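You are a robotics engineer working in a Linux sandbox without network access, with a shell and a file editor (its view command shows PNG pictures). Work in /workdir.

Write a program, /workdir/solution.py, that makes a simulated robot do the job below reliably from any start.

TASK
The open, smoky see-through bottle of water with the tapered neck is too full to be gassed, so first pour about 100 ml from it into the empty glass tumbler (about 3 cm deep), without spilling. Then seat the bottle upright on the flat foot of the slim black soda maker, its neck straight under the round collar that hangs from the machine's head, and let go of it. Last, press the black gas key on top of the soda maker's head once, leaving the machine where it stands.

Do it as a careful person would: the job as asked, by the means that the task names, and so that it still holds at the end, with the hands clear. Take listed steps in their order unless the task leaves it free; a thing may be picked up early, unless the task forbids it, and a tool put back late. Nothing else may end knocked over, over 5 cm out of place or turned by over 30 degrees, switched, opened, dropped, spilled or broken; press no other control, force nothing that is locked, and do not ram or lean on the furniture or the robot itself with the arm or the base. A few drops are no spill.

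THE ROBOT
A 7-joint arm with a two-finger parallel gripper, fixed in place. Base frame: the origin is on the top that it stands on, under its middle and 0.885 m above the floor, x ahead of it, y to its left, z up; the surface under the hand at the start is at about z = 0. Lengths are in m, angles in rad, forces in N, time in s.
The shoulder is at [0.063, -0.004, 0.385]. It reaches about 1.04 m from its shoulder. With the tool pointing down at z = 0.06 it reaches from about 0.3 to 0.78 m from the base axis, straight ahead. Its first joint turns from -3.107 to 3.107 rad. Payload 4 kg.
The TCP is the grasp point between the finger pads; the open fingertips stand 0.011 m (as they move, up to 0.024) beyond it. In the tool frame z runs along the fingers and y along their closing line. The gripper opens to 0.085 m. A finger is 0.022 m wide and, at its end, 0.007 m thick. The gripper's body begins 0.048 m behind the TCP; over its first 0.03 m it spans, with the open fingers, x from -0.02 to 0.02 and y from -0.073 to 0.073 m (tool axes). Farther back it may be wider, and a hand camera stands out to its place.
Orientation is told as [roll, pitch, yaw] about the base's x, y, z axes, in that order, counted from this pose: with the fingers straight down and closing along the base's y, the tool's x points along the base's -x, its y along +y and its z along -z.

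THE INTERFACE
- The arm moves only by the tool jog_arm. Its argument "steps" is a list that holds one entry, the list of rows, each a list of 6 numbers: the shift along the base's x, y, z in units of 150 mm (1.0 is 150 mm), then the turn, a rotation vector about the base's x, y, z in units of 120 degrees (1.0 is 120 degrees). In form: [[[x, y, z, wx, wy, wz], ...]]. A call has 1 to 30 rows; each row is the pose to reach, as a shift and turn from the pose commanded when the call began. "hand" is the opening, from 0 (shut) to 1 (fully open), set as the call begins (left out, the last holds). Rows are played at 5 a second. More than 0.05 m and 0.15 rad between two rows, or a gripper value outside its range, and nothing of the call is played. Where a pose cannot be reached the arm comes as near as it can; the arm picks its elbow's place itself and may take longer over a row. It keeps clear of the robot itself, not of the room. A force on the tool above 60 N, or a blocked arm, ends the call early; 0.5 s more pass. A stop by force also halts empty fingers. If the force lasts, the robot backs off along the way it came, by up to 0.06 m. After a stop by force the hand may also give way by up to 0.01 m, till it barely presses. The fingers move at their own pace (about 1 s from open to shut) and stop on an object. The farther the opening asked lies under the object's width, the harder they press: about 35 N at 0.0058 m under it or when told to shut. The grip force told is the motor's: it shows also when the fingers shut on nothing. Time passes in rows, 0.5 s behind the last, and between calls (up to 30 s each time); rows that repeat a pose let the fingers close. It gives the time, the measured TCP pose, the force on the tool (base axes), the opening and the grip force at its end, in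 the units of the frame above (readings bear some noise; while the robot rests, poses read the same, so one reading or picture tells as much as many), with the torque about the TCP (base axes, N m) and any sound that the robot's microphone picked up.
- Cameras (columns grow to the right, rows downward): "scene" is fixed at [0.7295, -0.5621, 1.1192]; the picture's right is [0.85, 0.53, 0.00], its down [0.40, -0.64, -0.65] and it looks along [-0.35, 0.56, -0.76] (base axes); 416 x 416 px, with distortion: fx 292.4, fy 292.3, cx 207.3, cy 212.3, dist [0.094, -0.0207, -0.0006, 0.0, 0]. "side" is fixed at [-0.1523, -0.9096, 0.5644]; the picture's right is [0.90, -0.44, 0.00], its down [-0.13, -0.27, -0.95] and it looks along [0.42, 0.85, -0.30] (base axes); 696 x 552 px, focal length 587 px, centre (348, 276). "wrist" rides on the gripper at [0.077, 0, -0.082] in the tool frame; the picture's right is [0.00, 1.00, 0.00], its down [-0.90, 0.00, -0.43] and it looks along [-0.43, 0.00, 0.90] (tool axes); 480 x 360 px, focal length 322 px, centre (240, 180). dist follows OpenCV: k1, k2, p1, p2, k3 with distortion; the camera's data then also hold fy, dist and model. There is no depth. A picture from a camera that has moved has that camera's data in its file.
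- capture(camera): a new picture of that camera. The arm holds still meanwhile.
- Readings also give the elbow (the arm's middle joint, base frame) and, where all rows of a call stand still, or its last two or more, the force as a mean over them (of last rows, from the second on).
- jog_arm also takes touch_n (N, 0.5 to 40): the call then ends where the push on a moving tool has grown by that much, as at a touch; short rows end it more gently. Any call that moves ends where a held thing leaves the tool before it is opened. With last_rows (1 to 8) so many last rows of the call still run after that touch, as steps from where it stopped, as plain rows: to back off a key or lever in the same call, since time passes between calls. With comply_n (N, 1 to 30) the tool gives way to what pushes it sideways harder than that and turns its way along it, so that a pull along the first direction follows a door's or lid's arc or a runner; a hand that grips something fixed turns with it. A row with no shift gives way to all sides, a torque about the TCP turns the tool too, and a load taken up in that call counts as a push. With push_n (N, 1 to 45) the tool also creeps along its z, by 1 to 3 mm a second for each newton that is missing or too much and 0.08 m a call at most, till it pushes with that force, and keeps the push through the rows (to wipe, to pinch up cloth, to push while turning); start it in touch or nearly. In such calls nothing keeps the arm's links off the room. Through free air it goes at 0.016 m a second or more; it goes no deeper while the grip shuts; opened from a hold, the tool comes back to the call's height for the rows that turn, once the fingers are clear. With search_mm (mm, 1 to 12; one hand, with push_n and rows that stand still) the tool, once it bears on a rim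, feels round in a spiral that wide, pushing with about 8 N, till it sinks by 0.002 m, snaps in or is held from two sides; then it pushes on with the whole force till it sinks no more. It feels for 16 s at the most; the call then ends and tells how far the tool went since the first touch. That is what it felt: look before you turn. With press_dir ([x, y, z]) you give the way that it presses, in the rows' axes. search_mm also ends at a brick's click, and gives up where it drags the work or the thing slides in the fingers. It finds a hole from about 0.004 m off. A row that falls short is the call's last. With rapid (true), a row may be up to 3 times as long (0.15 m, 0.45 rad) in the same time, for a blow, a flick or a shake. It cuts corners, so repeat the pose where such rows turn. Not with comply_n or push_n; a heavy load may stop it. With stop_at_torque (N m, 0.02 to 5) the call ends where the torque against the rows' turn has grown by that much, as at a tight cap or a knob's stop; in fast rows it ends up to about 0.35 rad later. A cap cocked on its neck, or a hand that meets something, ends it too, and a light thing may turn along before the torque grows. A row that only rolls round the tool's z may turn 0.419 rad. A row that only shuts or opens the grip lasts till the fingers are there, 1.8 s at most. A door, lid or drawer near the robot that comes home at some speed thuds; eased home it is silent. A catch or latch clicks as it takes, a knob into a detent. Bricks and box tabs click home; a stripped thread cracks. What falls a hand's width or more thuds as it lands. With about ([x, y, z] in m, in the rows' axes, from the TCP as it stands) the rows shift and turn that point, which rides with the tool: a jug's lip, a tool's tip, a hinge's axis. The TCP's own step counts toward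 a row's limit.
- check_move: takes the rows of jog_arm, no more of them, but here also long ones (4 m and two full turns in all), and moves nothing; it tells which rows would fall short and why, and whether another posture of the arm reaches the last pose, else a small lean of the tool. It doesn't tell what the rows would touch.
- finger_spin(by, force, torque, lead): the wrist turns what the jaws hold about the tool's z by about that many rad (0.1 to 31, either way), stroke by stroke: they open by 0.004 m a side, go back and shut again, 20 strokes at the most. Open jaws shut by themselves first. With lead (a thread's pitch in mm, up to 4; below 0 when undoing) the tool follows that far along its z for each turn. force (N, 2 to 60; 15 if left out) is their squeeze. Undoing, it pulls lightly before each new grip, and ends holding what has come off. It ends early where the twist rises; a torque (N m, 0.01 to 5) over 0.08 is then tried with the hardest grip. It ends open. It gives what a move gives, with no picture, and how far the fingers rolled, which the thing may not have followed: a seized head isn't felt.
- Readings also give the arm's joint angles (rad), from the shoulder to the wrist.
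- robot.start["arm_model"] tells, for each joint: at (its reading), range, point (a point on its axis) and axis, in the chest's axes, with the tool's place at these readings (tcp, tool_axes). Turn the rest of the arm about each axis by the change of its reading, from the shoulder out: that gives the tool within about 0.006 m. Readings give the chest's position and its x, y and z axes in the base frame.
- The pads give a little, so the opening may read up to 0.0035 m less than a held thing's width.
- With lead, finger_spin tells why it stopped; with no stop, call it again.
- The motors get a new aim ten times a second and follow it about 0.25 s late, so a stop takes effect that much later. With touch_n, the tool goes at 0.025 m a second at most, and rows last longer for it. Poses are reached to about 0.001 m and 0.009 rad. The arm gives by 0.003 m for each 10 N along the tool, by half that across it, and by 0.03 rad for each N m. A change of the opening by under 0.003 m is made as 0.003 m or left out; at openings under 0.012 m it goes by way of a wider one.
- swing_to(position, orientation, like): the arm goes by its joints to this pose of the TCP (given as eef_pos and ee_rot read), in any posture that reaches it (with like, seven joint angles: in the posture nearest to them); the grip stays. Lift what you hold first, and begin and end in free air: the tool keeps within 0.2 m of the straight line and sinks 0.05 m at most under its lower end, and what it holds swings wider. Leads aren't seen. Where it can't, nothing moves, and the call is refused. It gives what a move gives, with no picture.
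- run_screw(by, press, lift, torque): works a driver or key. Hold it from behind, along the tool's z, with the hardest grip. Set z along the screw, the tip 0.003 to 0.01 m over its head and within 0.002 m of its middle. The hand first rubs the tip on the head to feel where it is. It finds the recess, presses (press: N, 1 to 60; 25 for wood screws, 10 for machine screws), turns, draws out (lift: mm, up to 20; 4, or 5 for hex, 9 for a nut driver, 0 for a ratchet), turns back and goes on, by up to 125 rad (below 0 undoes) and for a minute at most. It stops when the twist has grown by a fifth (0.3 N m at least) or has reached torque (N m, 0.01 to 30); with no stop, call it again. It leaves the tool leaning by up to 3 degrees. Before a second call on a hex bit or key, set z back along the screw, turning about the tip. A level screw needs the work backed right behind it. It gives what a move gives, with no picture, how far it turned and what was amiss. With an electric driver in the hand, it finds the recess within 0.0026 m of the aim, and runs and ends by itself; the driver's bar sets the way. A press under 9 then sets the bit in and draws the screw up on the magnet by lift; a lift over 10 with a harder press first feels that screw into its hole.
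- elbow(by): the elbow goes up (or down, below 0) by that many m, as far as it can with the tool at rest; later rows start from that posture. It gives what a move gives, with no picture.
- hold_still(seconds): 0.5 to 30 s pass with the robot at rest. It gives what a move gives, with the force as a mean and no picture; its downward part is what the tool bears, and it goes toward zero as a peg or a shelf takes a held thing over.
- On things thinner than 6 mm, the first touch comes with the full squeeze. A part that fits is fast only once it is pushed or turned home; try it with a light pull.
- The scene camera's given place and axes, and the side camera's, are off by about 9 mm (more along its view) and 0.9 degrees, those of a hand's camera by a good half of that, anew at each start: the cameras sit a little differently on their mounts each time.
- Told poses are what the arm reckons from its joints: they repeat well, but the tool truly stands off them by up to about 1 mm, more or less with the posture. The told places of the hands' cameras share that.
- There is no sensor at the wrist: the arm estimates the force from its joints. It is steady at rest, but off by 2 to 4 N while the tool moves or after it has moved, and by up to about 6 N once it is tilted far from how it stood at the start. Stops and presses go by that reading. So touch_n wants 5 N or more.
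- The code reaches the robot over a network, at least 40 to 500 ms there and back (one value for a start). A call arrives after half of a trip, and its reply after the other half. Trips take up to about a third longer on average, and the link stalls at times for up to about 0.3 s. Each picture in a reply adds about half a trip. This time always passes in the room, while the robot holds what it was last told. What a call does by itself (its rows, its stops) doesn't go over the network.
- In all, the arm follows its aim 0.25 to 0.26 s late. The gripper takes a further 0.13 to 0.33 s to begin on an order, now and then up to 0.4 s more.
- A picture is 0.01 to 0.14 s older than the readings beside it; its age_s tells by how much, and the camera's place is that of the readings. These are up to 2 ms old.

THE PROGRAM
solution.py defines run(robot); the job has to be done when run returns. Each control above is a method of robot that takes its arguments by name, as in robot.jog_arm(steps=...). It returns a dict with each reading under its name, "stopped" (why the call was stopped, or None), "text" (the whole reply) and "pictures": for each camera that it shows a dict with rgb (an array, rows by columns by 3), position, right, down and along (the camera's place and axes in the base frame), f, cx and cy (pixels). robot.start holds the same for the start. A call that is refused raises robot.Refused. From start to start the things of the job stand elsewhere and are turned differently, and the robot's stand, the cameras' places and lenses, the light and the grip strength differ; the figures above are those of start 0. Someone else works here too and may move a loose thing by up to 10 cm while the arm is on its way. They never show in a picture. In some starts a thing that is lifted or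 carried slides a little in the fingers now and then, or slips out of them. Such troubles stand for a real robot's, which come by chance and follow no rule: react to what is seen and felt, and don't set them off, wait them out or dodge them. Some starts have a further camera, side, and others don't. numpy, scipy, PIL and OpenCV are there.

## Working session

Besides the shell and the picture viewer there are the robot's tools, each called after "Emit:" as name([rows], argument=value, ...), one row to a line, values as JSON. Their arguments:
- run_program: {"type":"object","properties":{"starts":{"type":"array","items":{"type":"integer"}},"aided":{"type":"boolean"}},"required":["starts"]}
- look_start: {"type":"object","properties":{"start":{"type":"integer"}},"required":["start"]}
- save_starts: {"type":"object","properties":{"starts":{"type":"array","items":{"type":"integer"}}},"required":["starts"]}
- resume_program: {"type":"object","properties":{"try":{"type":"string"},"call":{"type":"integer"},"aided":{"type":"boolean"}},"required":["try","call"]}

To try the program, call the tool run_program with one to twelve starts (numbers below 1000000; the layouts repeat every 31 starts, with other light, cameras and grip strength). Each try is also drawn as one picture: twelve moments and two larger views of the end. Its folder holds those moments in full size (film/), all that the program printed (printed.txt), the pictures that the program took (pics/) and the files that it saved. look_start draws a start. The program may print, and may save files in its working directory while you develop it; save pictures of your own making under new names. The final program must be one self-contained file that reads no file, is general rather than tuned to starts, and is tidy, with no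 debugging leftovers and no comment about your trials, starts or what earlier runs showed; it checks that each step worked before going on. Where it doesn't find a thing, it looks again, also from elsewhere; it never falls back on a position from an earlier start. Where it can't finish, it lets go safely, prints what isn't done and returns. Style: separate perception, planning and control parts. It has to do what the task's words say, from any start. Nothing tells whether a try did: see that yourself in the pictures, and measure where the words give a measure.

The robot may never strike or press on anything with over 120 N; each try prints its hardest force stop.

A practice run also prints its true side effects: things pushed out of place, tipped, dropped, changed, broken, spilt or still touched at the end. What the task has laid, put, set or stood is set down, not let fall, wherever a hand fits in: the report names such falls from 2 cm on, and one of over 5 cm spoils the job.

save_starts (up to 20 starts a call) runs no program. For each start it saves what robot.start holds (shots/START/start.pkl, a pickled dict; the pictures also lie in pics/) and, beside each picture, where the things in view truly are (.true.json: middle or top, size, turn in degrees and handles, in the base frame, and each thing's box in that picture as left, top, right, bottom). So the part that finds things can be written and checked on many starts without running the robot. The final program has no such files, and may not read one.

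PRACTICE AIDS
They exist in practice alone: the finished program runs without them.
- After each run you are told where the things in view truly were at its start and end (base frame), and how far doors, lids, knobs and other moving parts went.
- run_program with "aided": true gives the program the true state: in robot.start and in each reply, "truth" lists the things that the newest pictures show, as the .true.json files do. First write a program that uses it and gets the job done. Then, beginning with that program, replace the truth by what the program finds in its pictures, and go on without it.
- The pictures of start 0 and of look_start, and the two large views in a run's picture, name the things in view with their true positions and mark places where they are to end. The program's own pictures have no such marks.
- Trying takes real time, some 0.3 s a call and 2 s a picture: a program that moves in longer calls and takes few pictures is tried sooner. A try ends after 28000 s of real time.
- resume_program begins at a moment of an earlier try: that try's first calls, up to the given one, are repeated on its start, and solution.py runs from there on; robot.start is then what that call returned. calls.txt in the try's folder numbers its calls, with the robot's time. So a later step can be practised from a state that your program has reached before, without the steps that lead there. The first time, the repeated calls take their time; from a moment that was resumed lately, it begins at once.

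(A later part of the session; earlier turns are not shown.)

```bash
cd /workdir && cat src/f_look.py src/e_motion.py
```

```text
# ---------------------------------------------------------------------------
# Control: looking
# ---------------------------------------------------------------------------

# Rounds of high views, as (azimuth, pitch, roll) of the tool in degrees.
SURVEYS = [[(65, 68, 0), (65, 33, 0), (38, 40, 20), (15, 68, 0), (10, 33, 0), (-40, 68, 0)],
           [(-85, 60, 0), (-35, 35, 0), (-10, 55, -25), (40, 68, 0), (50, 50, -25), (100, 55, 0)],
           [(135, 55, 0), (100, 30, 0), (25, 50, 0), (-70, 35, 0), (-130, 55, 0)]]
ALL_ROUND = rad(np.arange(-180.0, 180.0, 15.0))


class Looker:
    """Moves the open hand's camera about and keeps the scene up to date."""

    def __init__(self, driver, rng):
        self.driver, self.rng, self.scene = driver, rng, Scene()
        self.pictures, self.mount, self.rounds = [], None, 0
        self.overview, self.sightings, self.level = [], [], None
        self.tumbler_doubted, self.false_alarms = False, 0

    def view(self):
        self.pictures.append(self.driver.picture())
        return View(self.pictures[-1]).set_mount(self.mount)

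    def calibrate(self):
        self.mount = calibrate_mount(self.pictures[:12], self.mount)

    def survey(self):
        """Takes a new round of views from high over everything."""
        driver, pictures = self.driver, []
        space = Space(driver.arm, UNSEEN_SOLIDS if self.scene.station is None else self.scene.solids_but())
        for azimuth, pitch, roll in rad(SURVEYS[self.rounds % len(SURVEYS)]):
            out = np.array([0.0, 0.04, 0.08, 0.12])
            position = [0.06, 0.0, 0.56] + (0.66 - 0.27 * pitch + out)[:, None] * heading(azimuth)
            try:
                route, _ = route_to_any(space, driver.q, position, tool_axes(azimuth + 0 * out, pitch, roll),
                                        self.rng, 5 * out)
            except Trouble:
                continue
            driver.swing(route)
            pictures.append(driver.picture())
        self.rounds += 1
        self.pictures += pictures
        self.calibrate()
        self.overview = [View(picture).set_mount(self.mount) for picture in pictures]

    def look_at(self, name, outline, pose, height, azimuths, dips, distances, doubtful=()):
        """A view of a thing's supposed pose, from where little of its outline is hidden."""
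        driver = self.driver
        position, axes = camera_poses(on_table(pose, height), azimuths, rad(dips), distances)
        others, hidden = self.scene.solids_but(name) + STAND_SOLIDS + BASE_COLUMN, []
        for eye in position + axes @ CAMERA_PLACE:
            points = outline(pose[None], eye)[0][0]
            sight = eye + np.linspace(0.0, 0.98, 25)[:, None, None] * (points - eye)
            hidden.append((distance_to(others, sight) < 0.003).any(0).mean())
        space = Space(driver.arm, self.scene.solids_but() + list(doubtful))
        route, _ = route_to_any(space, driver.q, position, axes, self.rng,
                                5 * np.array(hidden) + self.rng.normal(0, 0.1, len(hidden)))
        driver.swing(route)
        return self.view()

    def find_all(self):
        views = []
        for _ in SURVEYS:
            self.survey()
            views += self.overview
            pose = find_station(views)
            if pose is not None:
                break
        else:
            raise Trouble("the soda maker was not found")
        self.scene = Scene(pose, pose, placed(CANISTER_BAY, pose)[:2])
        for find in (self.find_bottle, self.find_tumbler):
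            self.overview = views
            find()

    def _search(self, name, candidates, close_view, locate):
        """Looks closely at the likely places of a loose thing; first where it stood last, then all over."""
        last = getattr(self.scene, name)
        for attempt in range(4):
            if attempt == 0 and last is not None:
                places = [last]
            else:
                if attempt:
                    self.survey()
                places = candidates(self.overview, self.scene.solids_but(name) + unfit_ground(self.scene.station))
            for place in places:
                for _ in range(2):
                    setattr(self.scene, name, place)
                    try:
                        view = close_view(place)
                    except Trouble:
                        break
                    if locate(view):
                        return
                    seen = candidates([view], self.scene.solids_but(name) + unfit_ground(self.scene.station))
                    if not seen:
                        break
                    place = seen[0]
            setattr(self.scene, name, last)
        raise Trouble(f"the {name} was not found standing on the table")

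    def find_bottle(self):
        def close_view(place):
            return self.look_at("bottle", bottle_outline, place, 0.11, ALL_ROUND, (42, 52), (0.33, 0.38),
                                [post(place, 0.12, (0.0, 0.2))])
        self._search("bottle", bottle_candidates, close_view, self.locate_bottle)

    def find_tumbler(self):
        def close_view(place):
            return self.look_at("tumbler", tumbler_outline, place, 0.08, ALL_ROUND, (55, 68), (0.3, 0.36),
                                [post(self.scene.bottle, 0.1, (0.0, 0.2))])
        before = self.scene.tumbler
        self._search("tumbler", tumbler_candidates, close_view, self.locate_tumbler)
        if before is not None:
            self.false_alarms = self.false_alarms + 1 if np.linalg.norm(self.scene.tumbler - before) < 0.006 else 0
        self.tumbler_doubted = False

    def locate_bottle(self, view):
        """Refines the bottle's place in a close view. Tells whether it is there."""
        scene = self.scene
        view = view.relative_to(scene.ground(scene.bottle) * UP, np.eye(3))
        place, share = search_near([view], bottle_outline, scene.bottle,
                                   scene.solids_but("bottle", "tumbler", "maker"), 0.021)
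        if share < 0.7:
            place = find_standing(view, scene.bottle, self.level)
        if place is None:
            return False
        sightings = self.sightings[-2:] + [(view, place)]
        level = water_level(sightings) or self.level
        if level is not None:
            scene.bottle, self.sightings, self.level = place, sightings, level
        return level is not None

    def locate_tumbler(self, view):
        """Refines the tumbler's place in a close view. Tells whether it is there."""
        place, share = fit_outline([view], tumbler_outline, self.scene.tumbler, self.scene.solids_but("tumbler"),
                                   line=True)
        if share < 0.55:
            return False
        self.scene.tumbler = place
        return True

    def check_tumbler(self, view, bottle_base, bottle_axes):
        """Notes a doubt if the view should show the tumbler beside the bottle, but doesn't."""
        near = np.linalg.norm(view.eye[:2] - self.scene.tumbler) < 0.35
        if near and self.false_alarms < 2:
            self.tumbler_doubted |= rim_missing(view, self.scene.tumbler, self.scene.solids_but("tumbler", "bottle"),
                                                bottle_base, bottle_axes)

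    def maker_in_place(self, view):
        """Whether the soda maker's foot, with the bottle on it, shows where it was."""
        scene = self.scene
        maker, share = fit_outline([view], soda_maker_outline, scene.maker, scene.solids_but("maker"), reaches=(6, 3, 2))
        return share > 0.5 and np.linalg.norm(maker[:2] - scene.maker[:2]) < 0.004

    def find_maker(self):
        """Refines the poses of the soda maker and the canister beside it in close views."""
        scene, views = self.scene, []
        for dips in ((40, 46, 52), (58, 64, 70), (35, 45, 55, 65)):
            try:
                views.append(self.look_at("maker", soda_maker_outline, scene.maker, 0.13,
                                          scene.maker[2] + rad(np.arange(0, 26, 5)), dips, (0.38, 0.44, 0.5)))
            except Trouble:
                continue
            maker, share = fit_outline(views, soda_maker_outline, scene.maker, scene.solids_but("maker"))
            if share < 0.55:
                maker, share = search_near(views, soda_maker_outline, scene.maker, scene.solids_but("maker"), 0.1)
            if share >= 0.55:
                break
        else:
            raise Trouble("the soda maker was not found from close by")
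        scene.maker = maker
        for distance in (0.007, 0.11):
            canister, share = search_near(views, canister_outline, scene.canister, scene.solids_but("canister"), distance)
            if share > 0.5:
                scene.canister = canister
                return

    def forget_water(self):
        self.sightings, self.level = [], None

    def held_view(self):
        return View(self.driver.picture(), open_hand=False).set_mount(self.mount)

    def held_shift(self, grip):
        """How the bottle has shifted from this grip, or None if it isn't seen. Checks the tumbler as well."""
        view, (base, axes) = self.held_view(), grip.frame(self.driver.tcp, self.driver.axes)
        shift, score = find_held(view.relative_to(base, axes), grip.height, self.level if axes[2, 2] > 0.99 else None)
        self.check_tumbler(view, base, axes)
        return shift if score > 0.38 else None

    def held_level(self, grip):
        """The water's level in the upright bottle in hand, to be compared within one hold; None if unclear."""
        view = self.held_view().relative_to(*grip.frame(self.driver.tcp, self.driver.axes))
        shift, _ = find_held(view, grip.height, None)
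        if np.abs(shift[:3]).max() > 0.005:
            return None
        return water_level([(view.relative_to(shift[2] * UP, np.eye(3)), shift[:2])], sides=(180,))


# ---------------------------------------------------------------------------
# Control: single motions
# ---------------------------------------------------------------------------

class Driver:
    """Sends motions to the robot and keeps its newest readings."""

    def __init__(self, robot):
        self.robot, self.arm, self.reading = robot, Arm(robot.start), robot.start
        self.clicks = 0

    @property
    def q(self):
        return np.array(self.reading["joint angles"])

    @property
    def tcp(self):
        return np.array(self.reading["eef_pos"])

    @property
    def axes(self):
        return Rotation.from_euler("xyz", self.reading["ee_rot"]).as_matrix() @ TOOL_DOWN

    @property
    def opening(self):
        return self.reading["opening"]

    def _call(self, control, **arguments):
        try:
            self.reading = control(**arguments)
        except self.robot.Refused as refusal:
            raise Trouble(f"the robot refused a motion ({refusal})") from None
        self.clicks += "click" in str(self.reading.get("heard"))
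        return self.reading["stopped"]

    def swing(self, route):
        for q in swing_stops(self.arm, route):
            tcp, tool = (part[0] for part in self.arm.forward(q)[:2])
            with warnings.catch_warnings():
                warnings.simplefilter("ignore")
                angles = Rotation.from_matrix(tool @ TOOL_DOWN).as_euler("xyz")
            try:
                stop = self._call(self.robot.swing_to, position=tcp.tolist(), orientation=angles.tolist(),
                                  like=q.tolist())
            except Trouble:
                stop = self.glide(*self.arm.forward(joint_line(self.q, q)[1:])[:2])
            if stop:
                raise Trouble(f"a swing was stopped ({stop})")

    def play(self, position, axes, **options):
        """Plays poses as the rows of one call. Returns why the robot stopped early, or None."""
        rows = np.hstack([(position - self.tcp) / 0.15, rotvec_of(axes @ self.axes.T) / rad(120)])
        return self._call(self.robot.jog_arm, steps=[rows.tolist()], **options)

    def glide(self, position, axes, speed=0.12, spin=0.45, **options):
        """Moves on through the poses, easing in and out. Returns why the robot stopped early, or None."""
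        position = np.vstack([self.tcp, position])
        turns = Rotation.from_matrix(np.concatenate([self.axes[None], np.reshape(axes, (-1, 3, 3))]))
        times = np.r_[0, np.cumsum(1e-6 + np.maximum(np.linalg.norm(np.diff(position, axis=0), axis=1) / speed,
                                                     (turns[1:] * turns[:-1].inv()).magnitude() / spin))]
        ends = np.linspace(0, times[-1], int(times[-1] / 3.7) + 2)
        for begin, end in zip(ends, ends[1:]):
            rows = int((end - begin) * np.pi / 2 / 0.2) + 1
            at = np.minimum(begin + (end - begin) * np.sin(np.pi / 2 * np.arange(1, rows + 1) / rows) ** 2, end)
            stop = self.play(np.column_stack([np.interp(at, times, axis) for axis in position.T]),
                             Slerp(times, turns)(at).as_matrix(), **options)
            if stop:
                return stop
        return None

    def set_opening(self, width):
        self._call(self.robot.jog_arm, steps=[[[0.0] * 6]], hand=float(np.clip(width / FULL_OPENING, 0, 1)))

    def wait(self, seconds):
        self._call(self.robot.hold_still, seconds=seconds)

    def picture(self, camera="wrist"):
        return self.robot.capture(camera=camera)["pictures"][camera]
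```

```bash
cd /workdir && cat src/d_plan.py
```

```text
# ---------------------------------------------------------------------------
# Planning
# ---------------------------------------------------------------------------

CEILING = 1.05


class Arm:
    """Kinematics, for many postures at once."""

    def __init__(self, start):
        model, chest = start["arm_model"], np.array(start["chest position"])
        self.at = np.array(model["at"])
        self.low, self.high = np.array(model["range"]).T
        self.points = np.array(model["point"]) + chest
        self.axes = unit(np.array(model["axis"]))
        self.tcp = np.array(model["tcp"]) + chest
        self.tool = turn(rotvec_of(np.array(model["tool_axes"]).T))
        self.cross = np.cross(np.eye(3), self.axes[:, None])

    def forward(self, q):
        """The TCP, the tool's axes, and a point and the direction of each joint's axis."""
        change = np.atleast_2d(q) - self.at
        count = len(change)
        rot, shift = np.tile(np.eye(3), (count, 1, 1)), np.zeros((count, 3))
        points, axes = np.empty((count, 7, 3)), np.empty((count, 7, 3))
        for i, cross in enumerate(self.cross):
            points[:, i], axes[:, i] = rot @ self.points[i] + shift, rot @ self.axes[i]
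            angle = change[:, i, None, None]
            rot = rot @ (np.eye(3) + np.sin(angle) * cross + (1 - np.cos(angle)) * (cross @ cross))
            shift = points[:, i] - rot @ self.points[i]
        return rot @ self.tcp + shift, rot @ self.tool, points, axes

    def follow(self, q, position, axes, rounds=3):
        """Reaches poses by the least joint motion, as the robot's own jog does."""
        q = np.atleast_2d(q)
        for _ in range(rounds):
            tcp, tool, points, joints = self.forward(q)
            jacobian = np.concatenate([np.cross(joints, tcp[:, None] - points), joints], 2)
            error = np.concatenate([position - tcp, rotvec_of(axes @ tool.transpose(0, 2, 1))], 1)
            gram = jacobian.transpose(0, 2, 1) @ jacobian + 1e-4 * np.eye(6)
            step = (jacobian @ np.linalg.solve(gram, error[..., None]))[..., 0]
            q = q + step * np.minimum(1.0, 0.5 / (np.abs(step).max(1, keepdims=True) + 1e-9))
        return q, np.linalg.norm(error, axis=1) < 2e-3

    def solve(self, position, axes, rng, tries):
        """Postures for each of the poses, and the number of the pose that each one reaches."""
        which = np.repeat(np.arange(len(position)), tries)
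        wrist = position[which] - 0.31 * axes[which, :, 2]
        seeds = rng.normal([0, 0.7, 0, 1.7, 0, 0, 0], [0, 0.4, 0.9, 0.3, 1.0, 0.9, 1.0], (len(which), 7))
        seeds[:, 0] = np.arctan2(wrist[:, 1], wrist[:, 0] - self.points[0, 0]) + 0.7 * seeds[:, 2]
        q, reached = self.follow(seeds, position[which], axes[which], rounds=18)
        q = wrap(q)
        good = reached & (self.room(q) > 0.12)
        return q[good], which[good]

    def room(self, q):
        """How far the joints are from their ends; the straight elbow counts as one."""
        ends = np.minimum(q - self.low, self.high - q)
        return np.minimum(ends.min(-1), q[..., 3] - 0.25)


def distance_to(solids, points):
    """Signed distance from each point to the nearest of the solids."""
    x, y, z = (points[..., i].astype(np.float32) for i in range(3))
    nearest = np.full(x.shape, 9.0, np.float32)
    for cx, cy, yaw, half_x, half_y, rounding, bottom, top in np.array(solids, np.float32).reshape(-1, 8):
        dx, dy = x - cx, y - cy
        a = np.abs(dx * np.cos(yaw) + dy * np.sin(yaw)) - half_x
        b = np.abs(dy * np.cos(yaw) - dx * np.sin(yaw)) - half_y
        level = np.hypot(np.maximum(a, 0), np.maximum(b, 0)) + np.minimum(np.maximum(a, b), 0) - rounding
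        height = np.maximum(bottom - z, z - top)
        outside = np.hypot(np.maximum(level, 0), np.maximum(height, 0))
        nearest = np.minimum(nearest, outside + np.minimum(np.maximum(level, height), 0))
    return nearest


@dataclass
class Space:
    """What a motion has to keep clear of.

    The hand is meant to come close to the `taken` solids and its load to the `served` ones;
    the `ground` solids count for the load alone.
    """
    arm: Arm
    solids: list
    opening: float = FULL_OPENING
    load: np.ndarray = field(default_factory=lambda: np.zeros((0, 4)))
    taken: list = field(default_factory=list)
    served: list = field(default_factory=list)
    ground: list = field(default_factory=list)

    def gaps(self, q):
        """The least gaps of the hand, the load and the arm's two links (0.015 m less), and the hand's height."""
        tcp, tool, points, _ = self.arm.forward(q)
        shoulder, upper_arm = points[:, 1, None], (points[:, 3] - points[:, 1])[:, None]
        fixed, gaps, heights = self.solids + STAND_SOLIDS, [], []
        for balls, solids in ((hand_balls(self.opening), self.served), (self.load, self.ground)):
            centres = tcp[:, None] + balls[:, :3] @ tool.transpose(0, 2, 1)
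            share = np.clip(((centres - shoulder) * upper_arm).sum(2) / (upper_arm ** 2).sum(2), 0, 1)
            gap = np.min([distance_to(fixed + BASE_COLUMN + solids, centres), CEILING - centres[..., 2],
                          np.linalg.norm(centres - shoulder - share[..., None] * upper_arm, axis=2) - 0.062], 0)
            gaps.append((gap - balls[:, 3]).min(1, initial=1.0))
            heights.append((centres[..., 2] - balls[:, 3]).min(1, initial=1.0))
        for a, b, balls, own in ((1, 3, UPPER_ARM, []), (3, 5, FOREARM, BASE_COLUMN)):
            share, radius = np.array(balls).T
            centres = points[:, a, None] + share[:, None] * (points[:, b] - points[:, a])[:, None]
            gap = np.minimum(distance_to(fixed + self.taken + self.served + own, centres), centres[..., 2])
            gaps.append((gap - radius).min(1) - 0.015)
        return np.array(gaps + heights[:1])

    def clearance(self, q):
        return self.gaps(q).min(0)

    def track(self, q, position, axes, least=0.008):
        """Follows paths (n, steps) from n postures. Gives the last postures and each path's risk."""
        q, alive, worst = q.copy(), np.arange(len(q)), np.zeros((6, len(q)))
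        risk = np.full(len(q), np.inf)
        least = np.minimum(least, self.gaps(q) - 0.002) if len(q) else least
        for step in range(position.shape[1]):
            if not len(alive):
                break
            before = q[alive]
            q[alive], reached = self.arm.follow(before, position[alive, step], axes[alive, step])
            gaps, room = self.gaps(q[alive]), self.arm.room(q[alive])
            now = np.vstack([np.exp(-gaps / 0.015), np.exp(-room / 0.12) * 3]) * 4
            worst[:, alive] = np.maximum(worst[:, alive], now) + now / position.shape[1]
            smooth = np.abs(q[alive] - before).max(1) < 0.45
            alive = alive[reached & smooth & (gaps > least[:, alive]).all(0) & (room > 0.1)]
        risk[alive] = worst[:, alive].sum(0)
        return q, risk


def joint_line(a, b, step=0.04):
    return np.linspace(a, b, int(np.abs(b - a).max() / step) + 2)


def line_check(space, start, goal):
    """A test for straight joint motions on the way from start to goal.

    They keep clear of the solids and above the tumbler's height; near their ends, as far as these do.
    """
    ends = space.gaps(np.array([start, goal])) - 0.004
    margins = np.array([0.035, 0.035, 0.025, 0.025, TUMBLER_HEIGHT + 0.015])[:, None]

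    def free(a, b):
        line = joint_line(a, b)
        near_ends = [ends[:, k, None] + 0.04 * np.abs(line - end).max(1) for k, end in enumerate((start, goal))]
        return bool((space.gaps(line) > np.minimum(margins, np.minimum(*near_ends))).all())
    return free


def joint_route(space, start, goal, rng):
    """Postures that lead from start to goal by straight, free joint motions, or None."""
    free = line_check(space, start, goal)

    def grow(tree, toward, reach):
        nearest = int(np.argmin([np.linalg.norm(node - toward) for node, _ in tree]))
        way = toward - tree[nearest][0]
        node = tree[nearest][0] + way * min(1.0, reach / (np.linalg.norm(way) + 1e-9))
        if not free(tree[nearest][0], node):
            return None
        tree.append((node, nearest))
        return node

    def branch(tree):
        nodes, index = [], len(tree) - 1
        while index is not None:
            nodes.append(tree[index][0])
            index = tree[index][1]
        return nodes

    if free(start, goal):
        return [start, goal]
    trees = [[(start, None)], [(goal, None)]]
    for round_ in range(900):
        one, other = trees[round_ % 2], trees[1 - round_ % 2]
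        sample = start + rng.random() * (goal - start) + rng.normal(0, 0.25 + round_ / 500, 7)
        node = grow(one, np.clip(sample, space.arm.low + 0.4, space.arm.high - 0.15), 0.7)
        if node is not None and grow(other, node, np.inf) is not None:
            break
    else:
        return None
    route = branch(trees[0])[::-1] + branch(trees[1])[1:]
    for _ in range(80):
        dense = np.vstack([joint_line(a, b, 0.2)[:-1] for a, b in zip(route, route[1:])] + [goal])
        corners = [k for k, q in enumerate(dense) if any(np.array_equal(q, node) for node in route)]
        i, j = np.sort(rng.choice(len(dense), 2, replace=False))
        if any(i < k < j for k in corners) and free(dense[i], dense[j]):
            route = [dense[k] for k in sorted({i, j, *corners}) if not i < k < j]
    return route


def swing_stops(arm, route):
    """Cuts a route into swings so short that the robot takes each one straight."""
    def pieces(a, b):
        tcp = arm.forward(np.linspace(a, b, 9))[0]
        bow = np.linalg.norm(tcp - np.linspace(tcp[0], tcp[-1], 9), axis=1).max()
        sag = min(tcp[0, 2], tcp[-1, 2]) - tcp[:, 2].min()
        if bow < 0.08 and sag < 0.02 and np.abs(b - a).max() < 1.6:
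            return [b]
        return pieces(a, (a + b) / 2) + pieces((a + b) / 2, b)
    return [stop for a, b in zip(route, route[1:]) for stop in pieces(a, b)]


def way_up(space, q, height):
    """The posture straight above q with the TCP at that height, or as near to it as is free; None if there is none."""
    tcp, tool = (part[0] for part in space.arm.forward(q)[:2])
    lifts = (height - tcp[2]) * np.array([1.0, 0.7, 0.4])
    position = tcp + lifts[:, None, None] * np.linspace(0, 1, 8)[:, None] * UP
    tops, risks = space.track(np.tile(q, (3, 1)), position, np.tile(tool, (3, 8, 1, 1)))
    free = np.isfinite(risks) & (lifts > 0.02)
    return tops[np.argmax(free)] if free.any() else None


def way_out(space, q, start, end):
    """The TCP's path from start to end without a turn; raised or cut short, if that keeps the hand clearer."""
    reach, lift = np.array(list(itertools.product((1.0, 0.5), (0.0, 0.03, 0.06, 0.12)))).T
    share = np.linspace(0.0, 1.0, 13)[1:, None]
    paths = start + reach[:, None, None] * share * (end - start) + lift[:, None, None] * np.minimum(3 * share, 1) * UP
    q, gaps = np.tile(q, (len(paths), 1)), np.full(len(paths), 0.008)
    tool = space.arm.forward(q)[1]
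    for position in paths.transpose(1, 0, 2):
        q, reached = space.arm.follow(q, position, tool)
        gaps = np.minimum(gaps, np.where(reached, space.clearance(q), -0.1))
    return paths[np.argmax(gaps - 0.05 * lift + 0.012 * reach)]


def camera_poses(target, azimuths, dips, distances):
    """Tool poses from which the hand's camera looks at the target."""
    azimuth, dip, distance = np.array(list(itertools.product(azimuths, dips, distances))).T
    axes = tool_axes(azimuth, dip - CAMERA_DIP)
    return target - distance[:, None] * tool_axes(azimuth, dip)[..., 2] - axes @ CAMERA_PLACE, axes


def route_to_any(space, start, position, axes, rng, cost=0.0, margin=0.03):
    """A route to the handiest of these tool poses, and that pose's number."""
    q, which = space.arm.solve(position, axes, rng, max(6, 200 // len(position)))
    near, reached = space.arm.follow(np.tile(start, (len(position), 1)), position, axes, rounds=25)
    reached &= space.arm.room(near) > 0.12
    q, which = np.vstack([q, near[reached]]), np.r_[which, np.flatnonzero(reached)]
    if len(q):
        gap = space.clearance(q)
        price = (np.broadcast_to(cost, len(position))[which] + 0.15 * np.linalg.norm(q - start, axis=1)
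                 + 0.1 * np.abs(q[:, [2, 4, 6]]).sum(1) - 10 * np.minimum(gap, 0.07)
                 - 2 * np.minimum(space.arm.room(q), 0.35))
        choice = []
        for k in np.argsort(price):
            if gap[k] > margin and len(choice) < 8 and all(np.abs(q[k] - q[other]).max() > 0.25 for other in choice):
                choice.append(k)
        straight = [k for k in choice
                    if price[k] < price[choice[0]] + 0.5 and line_check(space, start, q[k])(start, q[k])]
        for k in straight + choice[:3]:
            route = joint_route(space, start, q[k], rng)
            if route is not None:
                return route, which[k]
    raise Trouble("no free way to that pose")


# Handling the bottle. A place is (x, y, height of its base, azimuth of the hand).

CARRY_HEIGHT = 0.015
APPROACH = 0.11
POUR_DISTANCE = 0.12
SEAT_RUN = 0.115
RELEASE_OPENING = 0.081


@dataclass(frozen=True)
class Grip:
    """A hold on the upright bottle: the TCP's height on it, the hand's pitch, and how far its axis lies ahead."""
    height: float
    pitch: float
    ahead: float

    def poses(self, places):
        azimuth = places[..., 3]
        return places[..., :3] + self.height * UP - self.ahead * heading(azimuth), tool_axes(azimuth, self.pitch)

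    def frame(self, tcp, tool):
        """The middle of the held bottle's base, and its axes."""
        axes = tool @ tool_axes(0.0, self.pitch).T
        return tcp + axes @ [self.ahead, 0.0, -self.height], axes

    def place(self, tcp, tool):
        base, axes = self.frame(tcp, tool)
        return np.r_[base, np.arctan2(axes[1, 0], axes[0, 0])]

    def shifted(self, shift):
        return Grip(self.height - shift[2], np.clip(self.pitch - shift[3], rad(8), rad(30)), self.ahead + shift[0])

    def space(self, arm, scene, *served):
        """The space for the hand with the bottle in it."""
        z = np.array([0.02, 0.05, 0.08, 0.11, 0.135, 0.16, 0.185, 0.21])
        centres = np.c_[np.full(len(z), self.ahead), np.zeros(len(z)), z - self.height] @ tool_axes(0.0, self.pitch)
        return Space(arm, scene.solids_but("bottle", *served), RELEASE_OPENING,
                     np.c_[centres, bottle_radius(z) + 0.003], served=scene.solids(*served),
                     ground=[] if served else unfit_ground(scene.station))


POURING_GRIP = Grip(0.083, rad(13), 0.003)  # at the tilted bottle's centre of mass
CARRYING_GRIP = Grip(0.1, rad(18), 0.003)  # keeps the wrist above the tumbler
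SEATING_GRIP = Grip(0.1, rad(18), 0.007)  # keeps the knuckles short of the canister


def backed_off(places, distances):
    """For each place, the places that lie so far back along the hand's azimuth."""
    back = np.pad(heading(places[..., 3]), [(0, 0)] * (places.ndim - 1) + [(0, 1)])
    return places[..., None, :] - np.asarray(distances)[:, None] * back[..., None, :]


def at_height(places, z):
    return places * [1, 1, 0, 1] + [0, 0, z, 0]


@dataclass
class Starts:
    """Ways to take the bottle: postures before and at the grasp, the lifted bottle's places, their risks."""
    before: np.ndarray
    holding: np.ndarray
    places: np.ndarray
    risks: np.ndarray


@dataclass
class Goals:
    """Places to carry the bottle to in a grip, and the tool's path that follows at each through its own space."""
    grip: Grip
    places: np.ndarray
    costs: np.ndarray
    position: np.ndarray
    axes: np.ndarray
    space: Space
    least: float = 0.008
    risks: np.ndarray = None

    def rated(self, rng):
        """The goals with the least risk of each one's path in any posture."""
        q, which = self.space.arm.solve(self.position[:, 0], self.axes[:, 0], rng, max(6, 600 // len(self.places)))
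        free = self.space.clearance(q) > self.least
        risks = np.full(len(self.places), np.inf)
        np.minimum.at(risks, which[free], self.follow(q[free], which[free]))
        return replace(self, risks=risks)

    def follow(self, q, which):
        return self.space.track(q, self.position[which], self.axes[which], self.least)[1]


@dataclass
class Carry:
    """The posture before the grasp (None: as the arm stands), the grip, and the places to carry the bottle through."""
    before: np.ndarray
    grip: Grip
    places: np.ndarray
    cost: float

    @property
    def span(self):
        return np.linalg.norm(np.ptp(self.places[:, :2], axis=0))


def grasp_starts(arm, scene, grip, q, rng, azimuth=None):
    """All ways to take the standing bottle; with an azimuth, only the way on from posture q."""
    anew = azimuth is None
    azimuth = np.arange(-np.pi, np.pi, rad(5)) if anew else np.array([azimuth])
    places = np.c_[np.tile(on_table(scene.bottle), (len(azimuth), 1)), azimuth]
    position, axes = grip.poses(backed_off(places, np.linspace(APPROACH, 0.0, 6)))
    space = Space(arm, scene.solids_but("bottle"), taken=scene.solids("bottle"))
    before, which = arm.solve(position[:, 0], axes[:, 0], rng, 24) if anew else (q[None], np.array([0]))
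    if anew:
        free = space.clearance(before) > 0.012
        before, which = before[free], which[free]
    holding, risks = space.track(before, position[which], axes[which], least=0.005)
    risks += 0.15 * np.linalg.norm(before - q, axis=1)
    good = np.isfinite(risks)
    return Starts(before[good], holding[good], at_height(places[which[good]], CARRY_HEIGHT), risks[good])


def plan_carry(space, starts, goals, rng, samples=900):
    """The least risky way from one of the starts to one of the goals, low over the table; None if there is none."""
    if not len(starts.places) or not np.isfinite(goals.risks).any():
        return None
    ways = goals.places - starts.places[:, None]
    ways[..., 3] = wrap(ways[..., 3])
    prior = (starts.risks[:, None] + goals.risks + goals.costs + 0.7 * np.abs(ways[..., 3])
             + 2 * np.linalg.norm(ways[..., :2], axis=2)).ravel()
    best, share = None, np.linspace(0.0, 1.0, 33)[:, None]
    for warmth in (0.5, 1.2, 3.0, 6.0):
        weight = np.exp((prior.min() - prior) / warmth)
        start, goal = np.divmod(rng.choice(len(prior), samples, p=weight / weight.sum()), len(goals.places))
        bows = rng.normal(0, [0.1, 0.1, 0.0, 0.35], (2, samples, 4)) * rng.uniform(-0.3, 1.5, (samples, 1)).clip(0)
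        places = (starts.places[start, None] + share * ways[start, goal][:, None]
                  + np.sin(np.pi * share) * bows[0][:, None] + 0.3 * np.sin(2 * np.pi * share) * bows[1][:, None])
        q, costs = space.track(starts.holding[start], *goals.grip.poses(places))
        on = np.flatnonzero(np.isfinite(costs))
        costs[on] += goals.follow(q[on], goal[on])
        costs += (starts.risks[start] + goals.costs[goal]
                  + np.linalg.norm(np.diff(places, axis=1) * [4, 4, 4, 0.8], axis=2).sum(1))
        k = int(np.argmin(costs))
        if np.isfinite(costs[k]) and (best is None or costs[k] < best.cost):
            best = Carry(starts.before[start[k]], goals.grip, places[k], costs[k])
        if best is not None and best.cost < prior.min() + 2.5 + 2 * warmth:
            break
    return best


def staging_goals(arm, scene, goals, rng, count=400):
    """Places at or near the handiest of the goals, where the bottle can stand to be taken anew from any side."""
    total = goals.risks + goals.costs
    weight = (1 + total - total.min()) ** -2.0
    which = rng.choice(len(total), count, p=weight / weight.sum())
    offsets = rng.normal(0, 1, (count, 2)) * rng.choice([0.0, 0.0, 0.04, 0.12], (count, 1))
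    turns = rng.uniform(-np.pi, np.pi, count) * np.sqrt(rng.random(count))
    places = goals.places[which] + np.c_[offsets, np.zeros(count), turns]
    return Goals(CARRYING_GRIP, places, total[which] + 40 * np.linalg.norm(offsets, axis=1) + 0.5 * np.abs(turns),
                 *CARRYING_GRIP.poses(backed_off(at_height(places, 0.0), np.linspace(0.0, APPROACH, 5))),
                 Space(arm, scene.solids_but("bottle"))).rated(rng)


# Pouring.

def water_volume(level):
    z = np.linspace(BOTTLE_WALL, level, 200)
    return 1e6 * np.pi * np.mean((bottle_radius(z) - BOTTLE_WALL) ** 2) * np.ptp(z)


def kept_volume(tilt):
    """What stays in the bottle at this tilt."""
    z = np.linspace(BOTTLE_WALL, BOTTLE_HEIGHT, 400)
    radius = bottle_radius(z) - BOTTLE_WALL
    shore = np.clip((radius[-1] - (BOTTLE_HEIGHT - z) / np.tan(tilt)) / radius, -1, 1)
    return 1e6 * np.mean(radius ** 2 * (np.arccos(shore) - shore * np.sqrt(1 - shore ** 2))) * np.ptp(z)


def tilt_keeping(volume):
    return brentq(lambda tilt: kept_volume(tilt) - np.clip(volume, 200, 640), rad(5), rad(95))


def pour_poses(grip, places, tumbler, tilts):
    """The tool's poses while the bottle tilts from its places till its lip is over the tumbler."""
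    ahead, tilts = unit((on_table(tumbler) - places[:, :3]) * [1, 1, 0])[:, None], np.asarray(tilts)
    spin = turn((np.cross(UP, ahead) * tilts[:, None]).reshape(-1, 3)).reshape(len(places), -1, 3, 3)
    share = np.sin(np.pi / 2 * np.minimum(tilts / rad(55), 1.0))[:, None]
    upright_lip = places[:, None, :3] + NECK_RADIUS * ahead + BOTTLE_HEIGHT * UP
    lip = (1 - share) * upright_lip + share * (on_table(tumbler) + 0.004 * ahead)
    over_table = CARRY_HEIGHT + BOTTLE_HEIGHT * np.cos(tilts) + (BODY_RADIUS - NECK_RADIUS) * np.sin(tilts)
    lip[..., 2] = np.maximum(over_table, TUMBLER_HEIGHT + 0.022 + 0.055 * np.cos(tilts))
    tcp, tool = grip.poses(places)
    return lip + (spin @ (tcp[:, None] - upright_lip)[..., None])[..., 0], spin @ tool[:, None]


def pour_goals(arm, scene, rng):
    """Places beside the tumbler. Best is to tilt sideways, so that the bottle lies on the lower finger."""
    sides = rad([-90, -75, -60, -45, -30, 30, 45, 60, 75, 90])
    toward, side = np.array(list(itertools.product(np.arange(-np.pi, np.pi, rad(7.5)), sides))).T
    places = np.c_[on_table(scene.tumbler, CARRY_HEIGHT) - POUR_DISTANCE * heading(toward), toward - side]
    moves = (POURING_GRIP.poses(backed_off(at_height(places, 0.0), np.linspace(APPROACH, 0.0, 4))),
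             pour_poses(POURING_GRIP, places, scene.tumbler, rad(np.arange(0, 88, 6.2))))
    standing = distance_to(unfit_ground(scene.station), places[:, :3]) > BODY_RADIUS + 0.015
    return Goals(POURING_GRIP, places, np.where(standing, 6 * (np.pi / 2 - np.abs(side)), np.inf),
                 *(np.concatenate(parts, 1) for parts in zip(*moves)),
                 POURING_GRIP.space(arm, scene, "tumbler")).rated(rng)


# Seating the bottle and pressing the key.

def seat_places(maker, azimuth, runs):
    """Places so far short of the seat: high enough for the foot's edge, then low enough for the collar."""
    places = on_table(maker) - np.asarray(runs)[:, None] * heading(maker[2])
    places[:, 2] = FOOT_TOP + np.interp(runs, [0.05, 0.08], [0.004, 0.009])
    return np.c_[places, np.full(len(places), azimuth)]


def seat_goals(arm, scene, rng):
    """Places before the soda maker's foot, from which the hand passes best between the machine's neighbours."""
    ways = np.array([seat_places(scene.maker, azimuth, np.linspace(SEAT_RUN, 0.0, 12))
                     for azimuth in scene.maker[2] + rad(np.arange(-4.0, 16.0, 0.5))])
    position, axes = SEATING_GRIP.poses(ways)
    balls = hand_balls(RELEASE_OPENING)
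    centres = position[:, -1, None] + balls[:, :3] @ axes[:, -1].transpose(0, 2, 1)
    gaps = np.minimum((distance_to(scene.solids_but("bottle"), centres) - balls[:, 3]).min(1), 0.01)
    return Goals(SEATING_GRIP, at_height(ways[:, 0], CARRY_HEIGHT), 3000 * (gaps.max() - gaps), position, axes,
                 SEATING_GRIP.space(arm, scene, "maker"), max(gaps.max() - 0.003, -0.006)).rated(rng)


def key_poses(maker, heights):
    """Tool poses (n, heights) whose shut fingertips' lowest edge lies so high over the gas key, and their costs."""
    azimuth, pitch = np.array(list(itertools.product(maker[2] + rad(np.arange(-10, 91, 10)),
                                                     rad([30, 40, 50, 60, 70])))).T
    axes = np.repeat(tool_axes(azimuth, pitch)[:, None], len(heights), 1)
    return placed(KEY_TOP, maker) + np.asarray(heights)[:, None] * UP - axes @ SHUT_TIP, axes, np.abs(pitch - rad(55))
```

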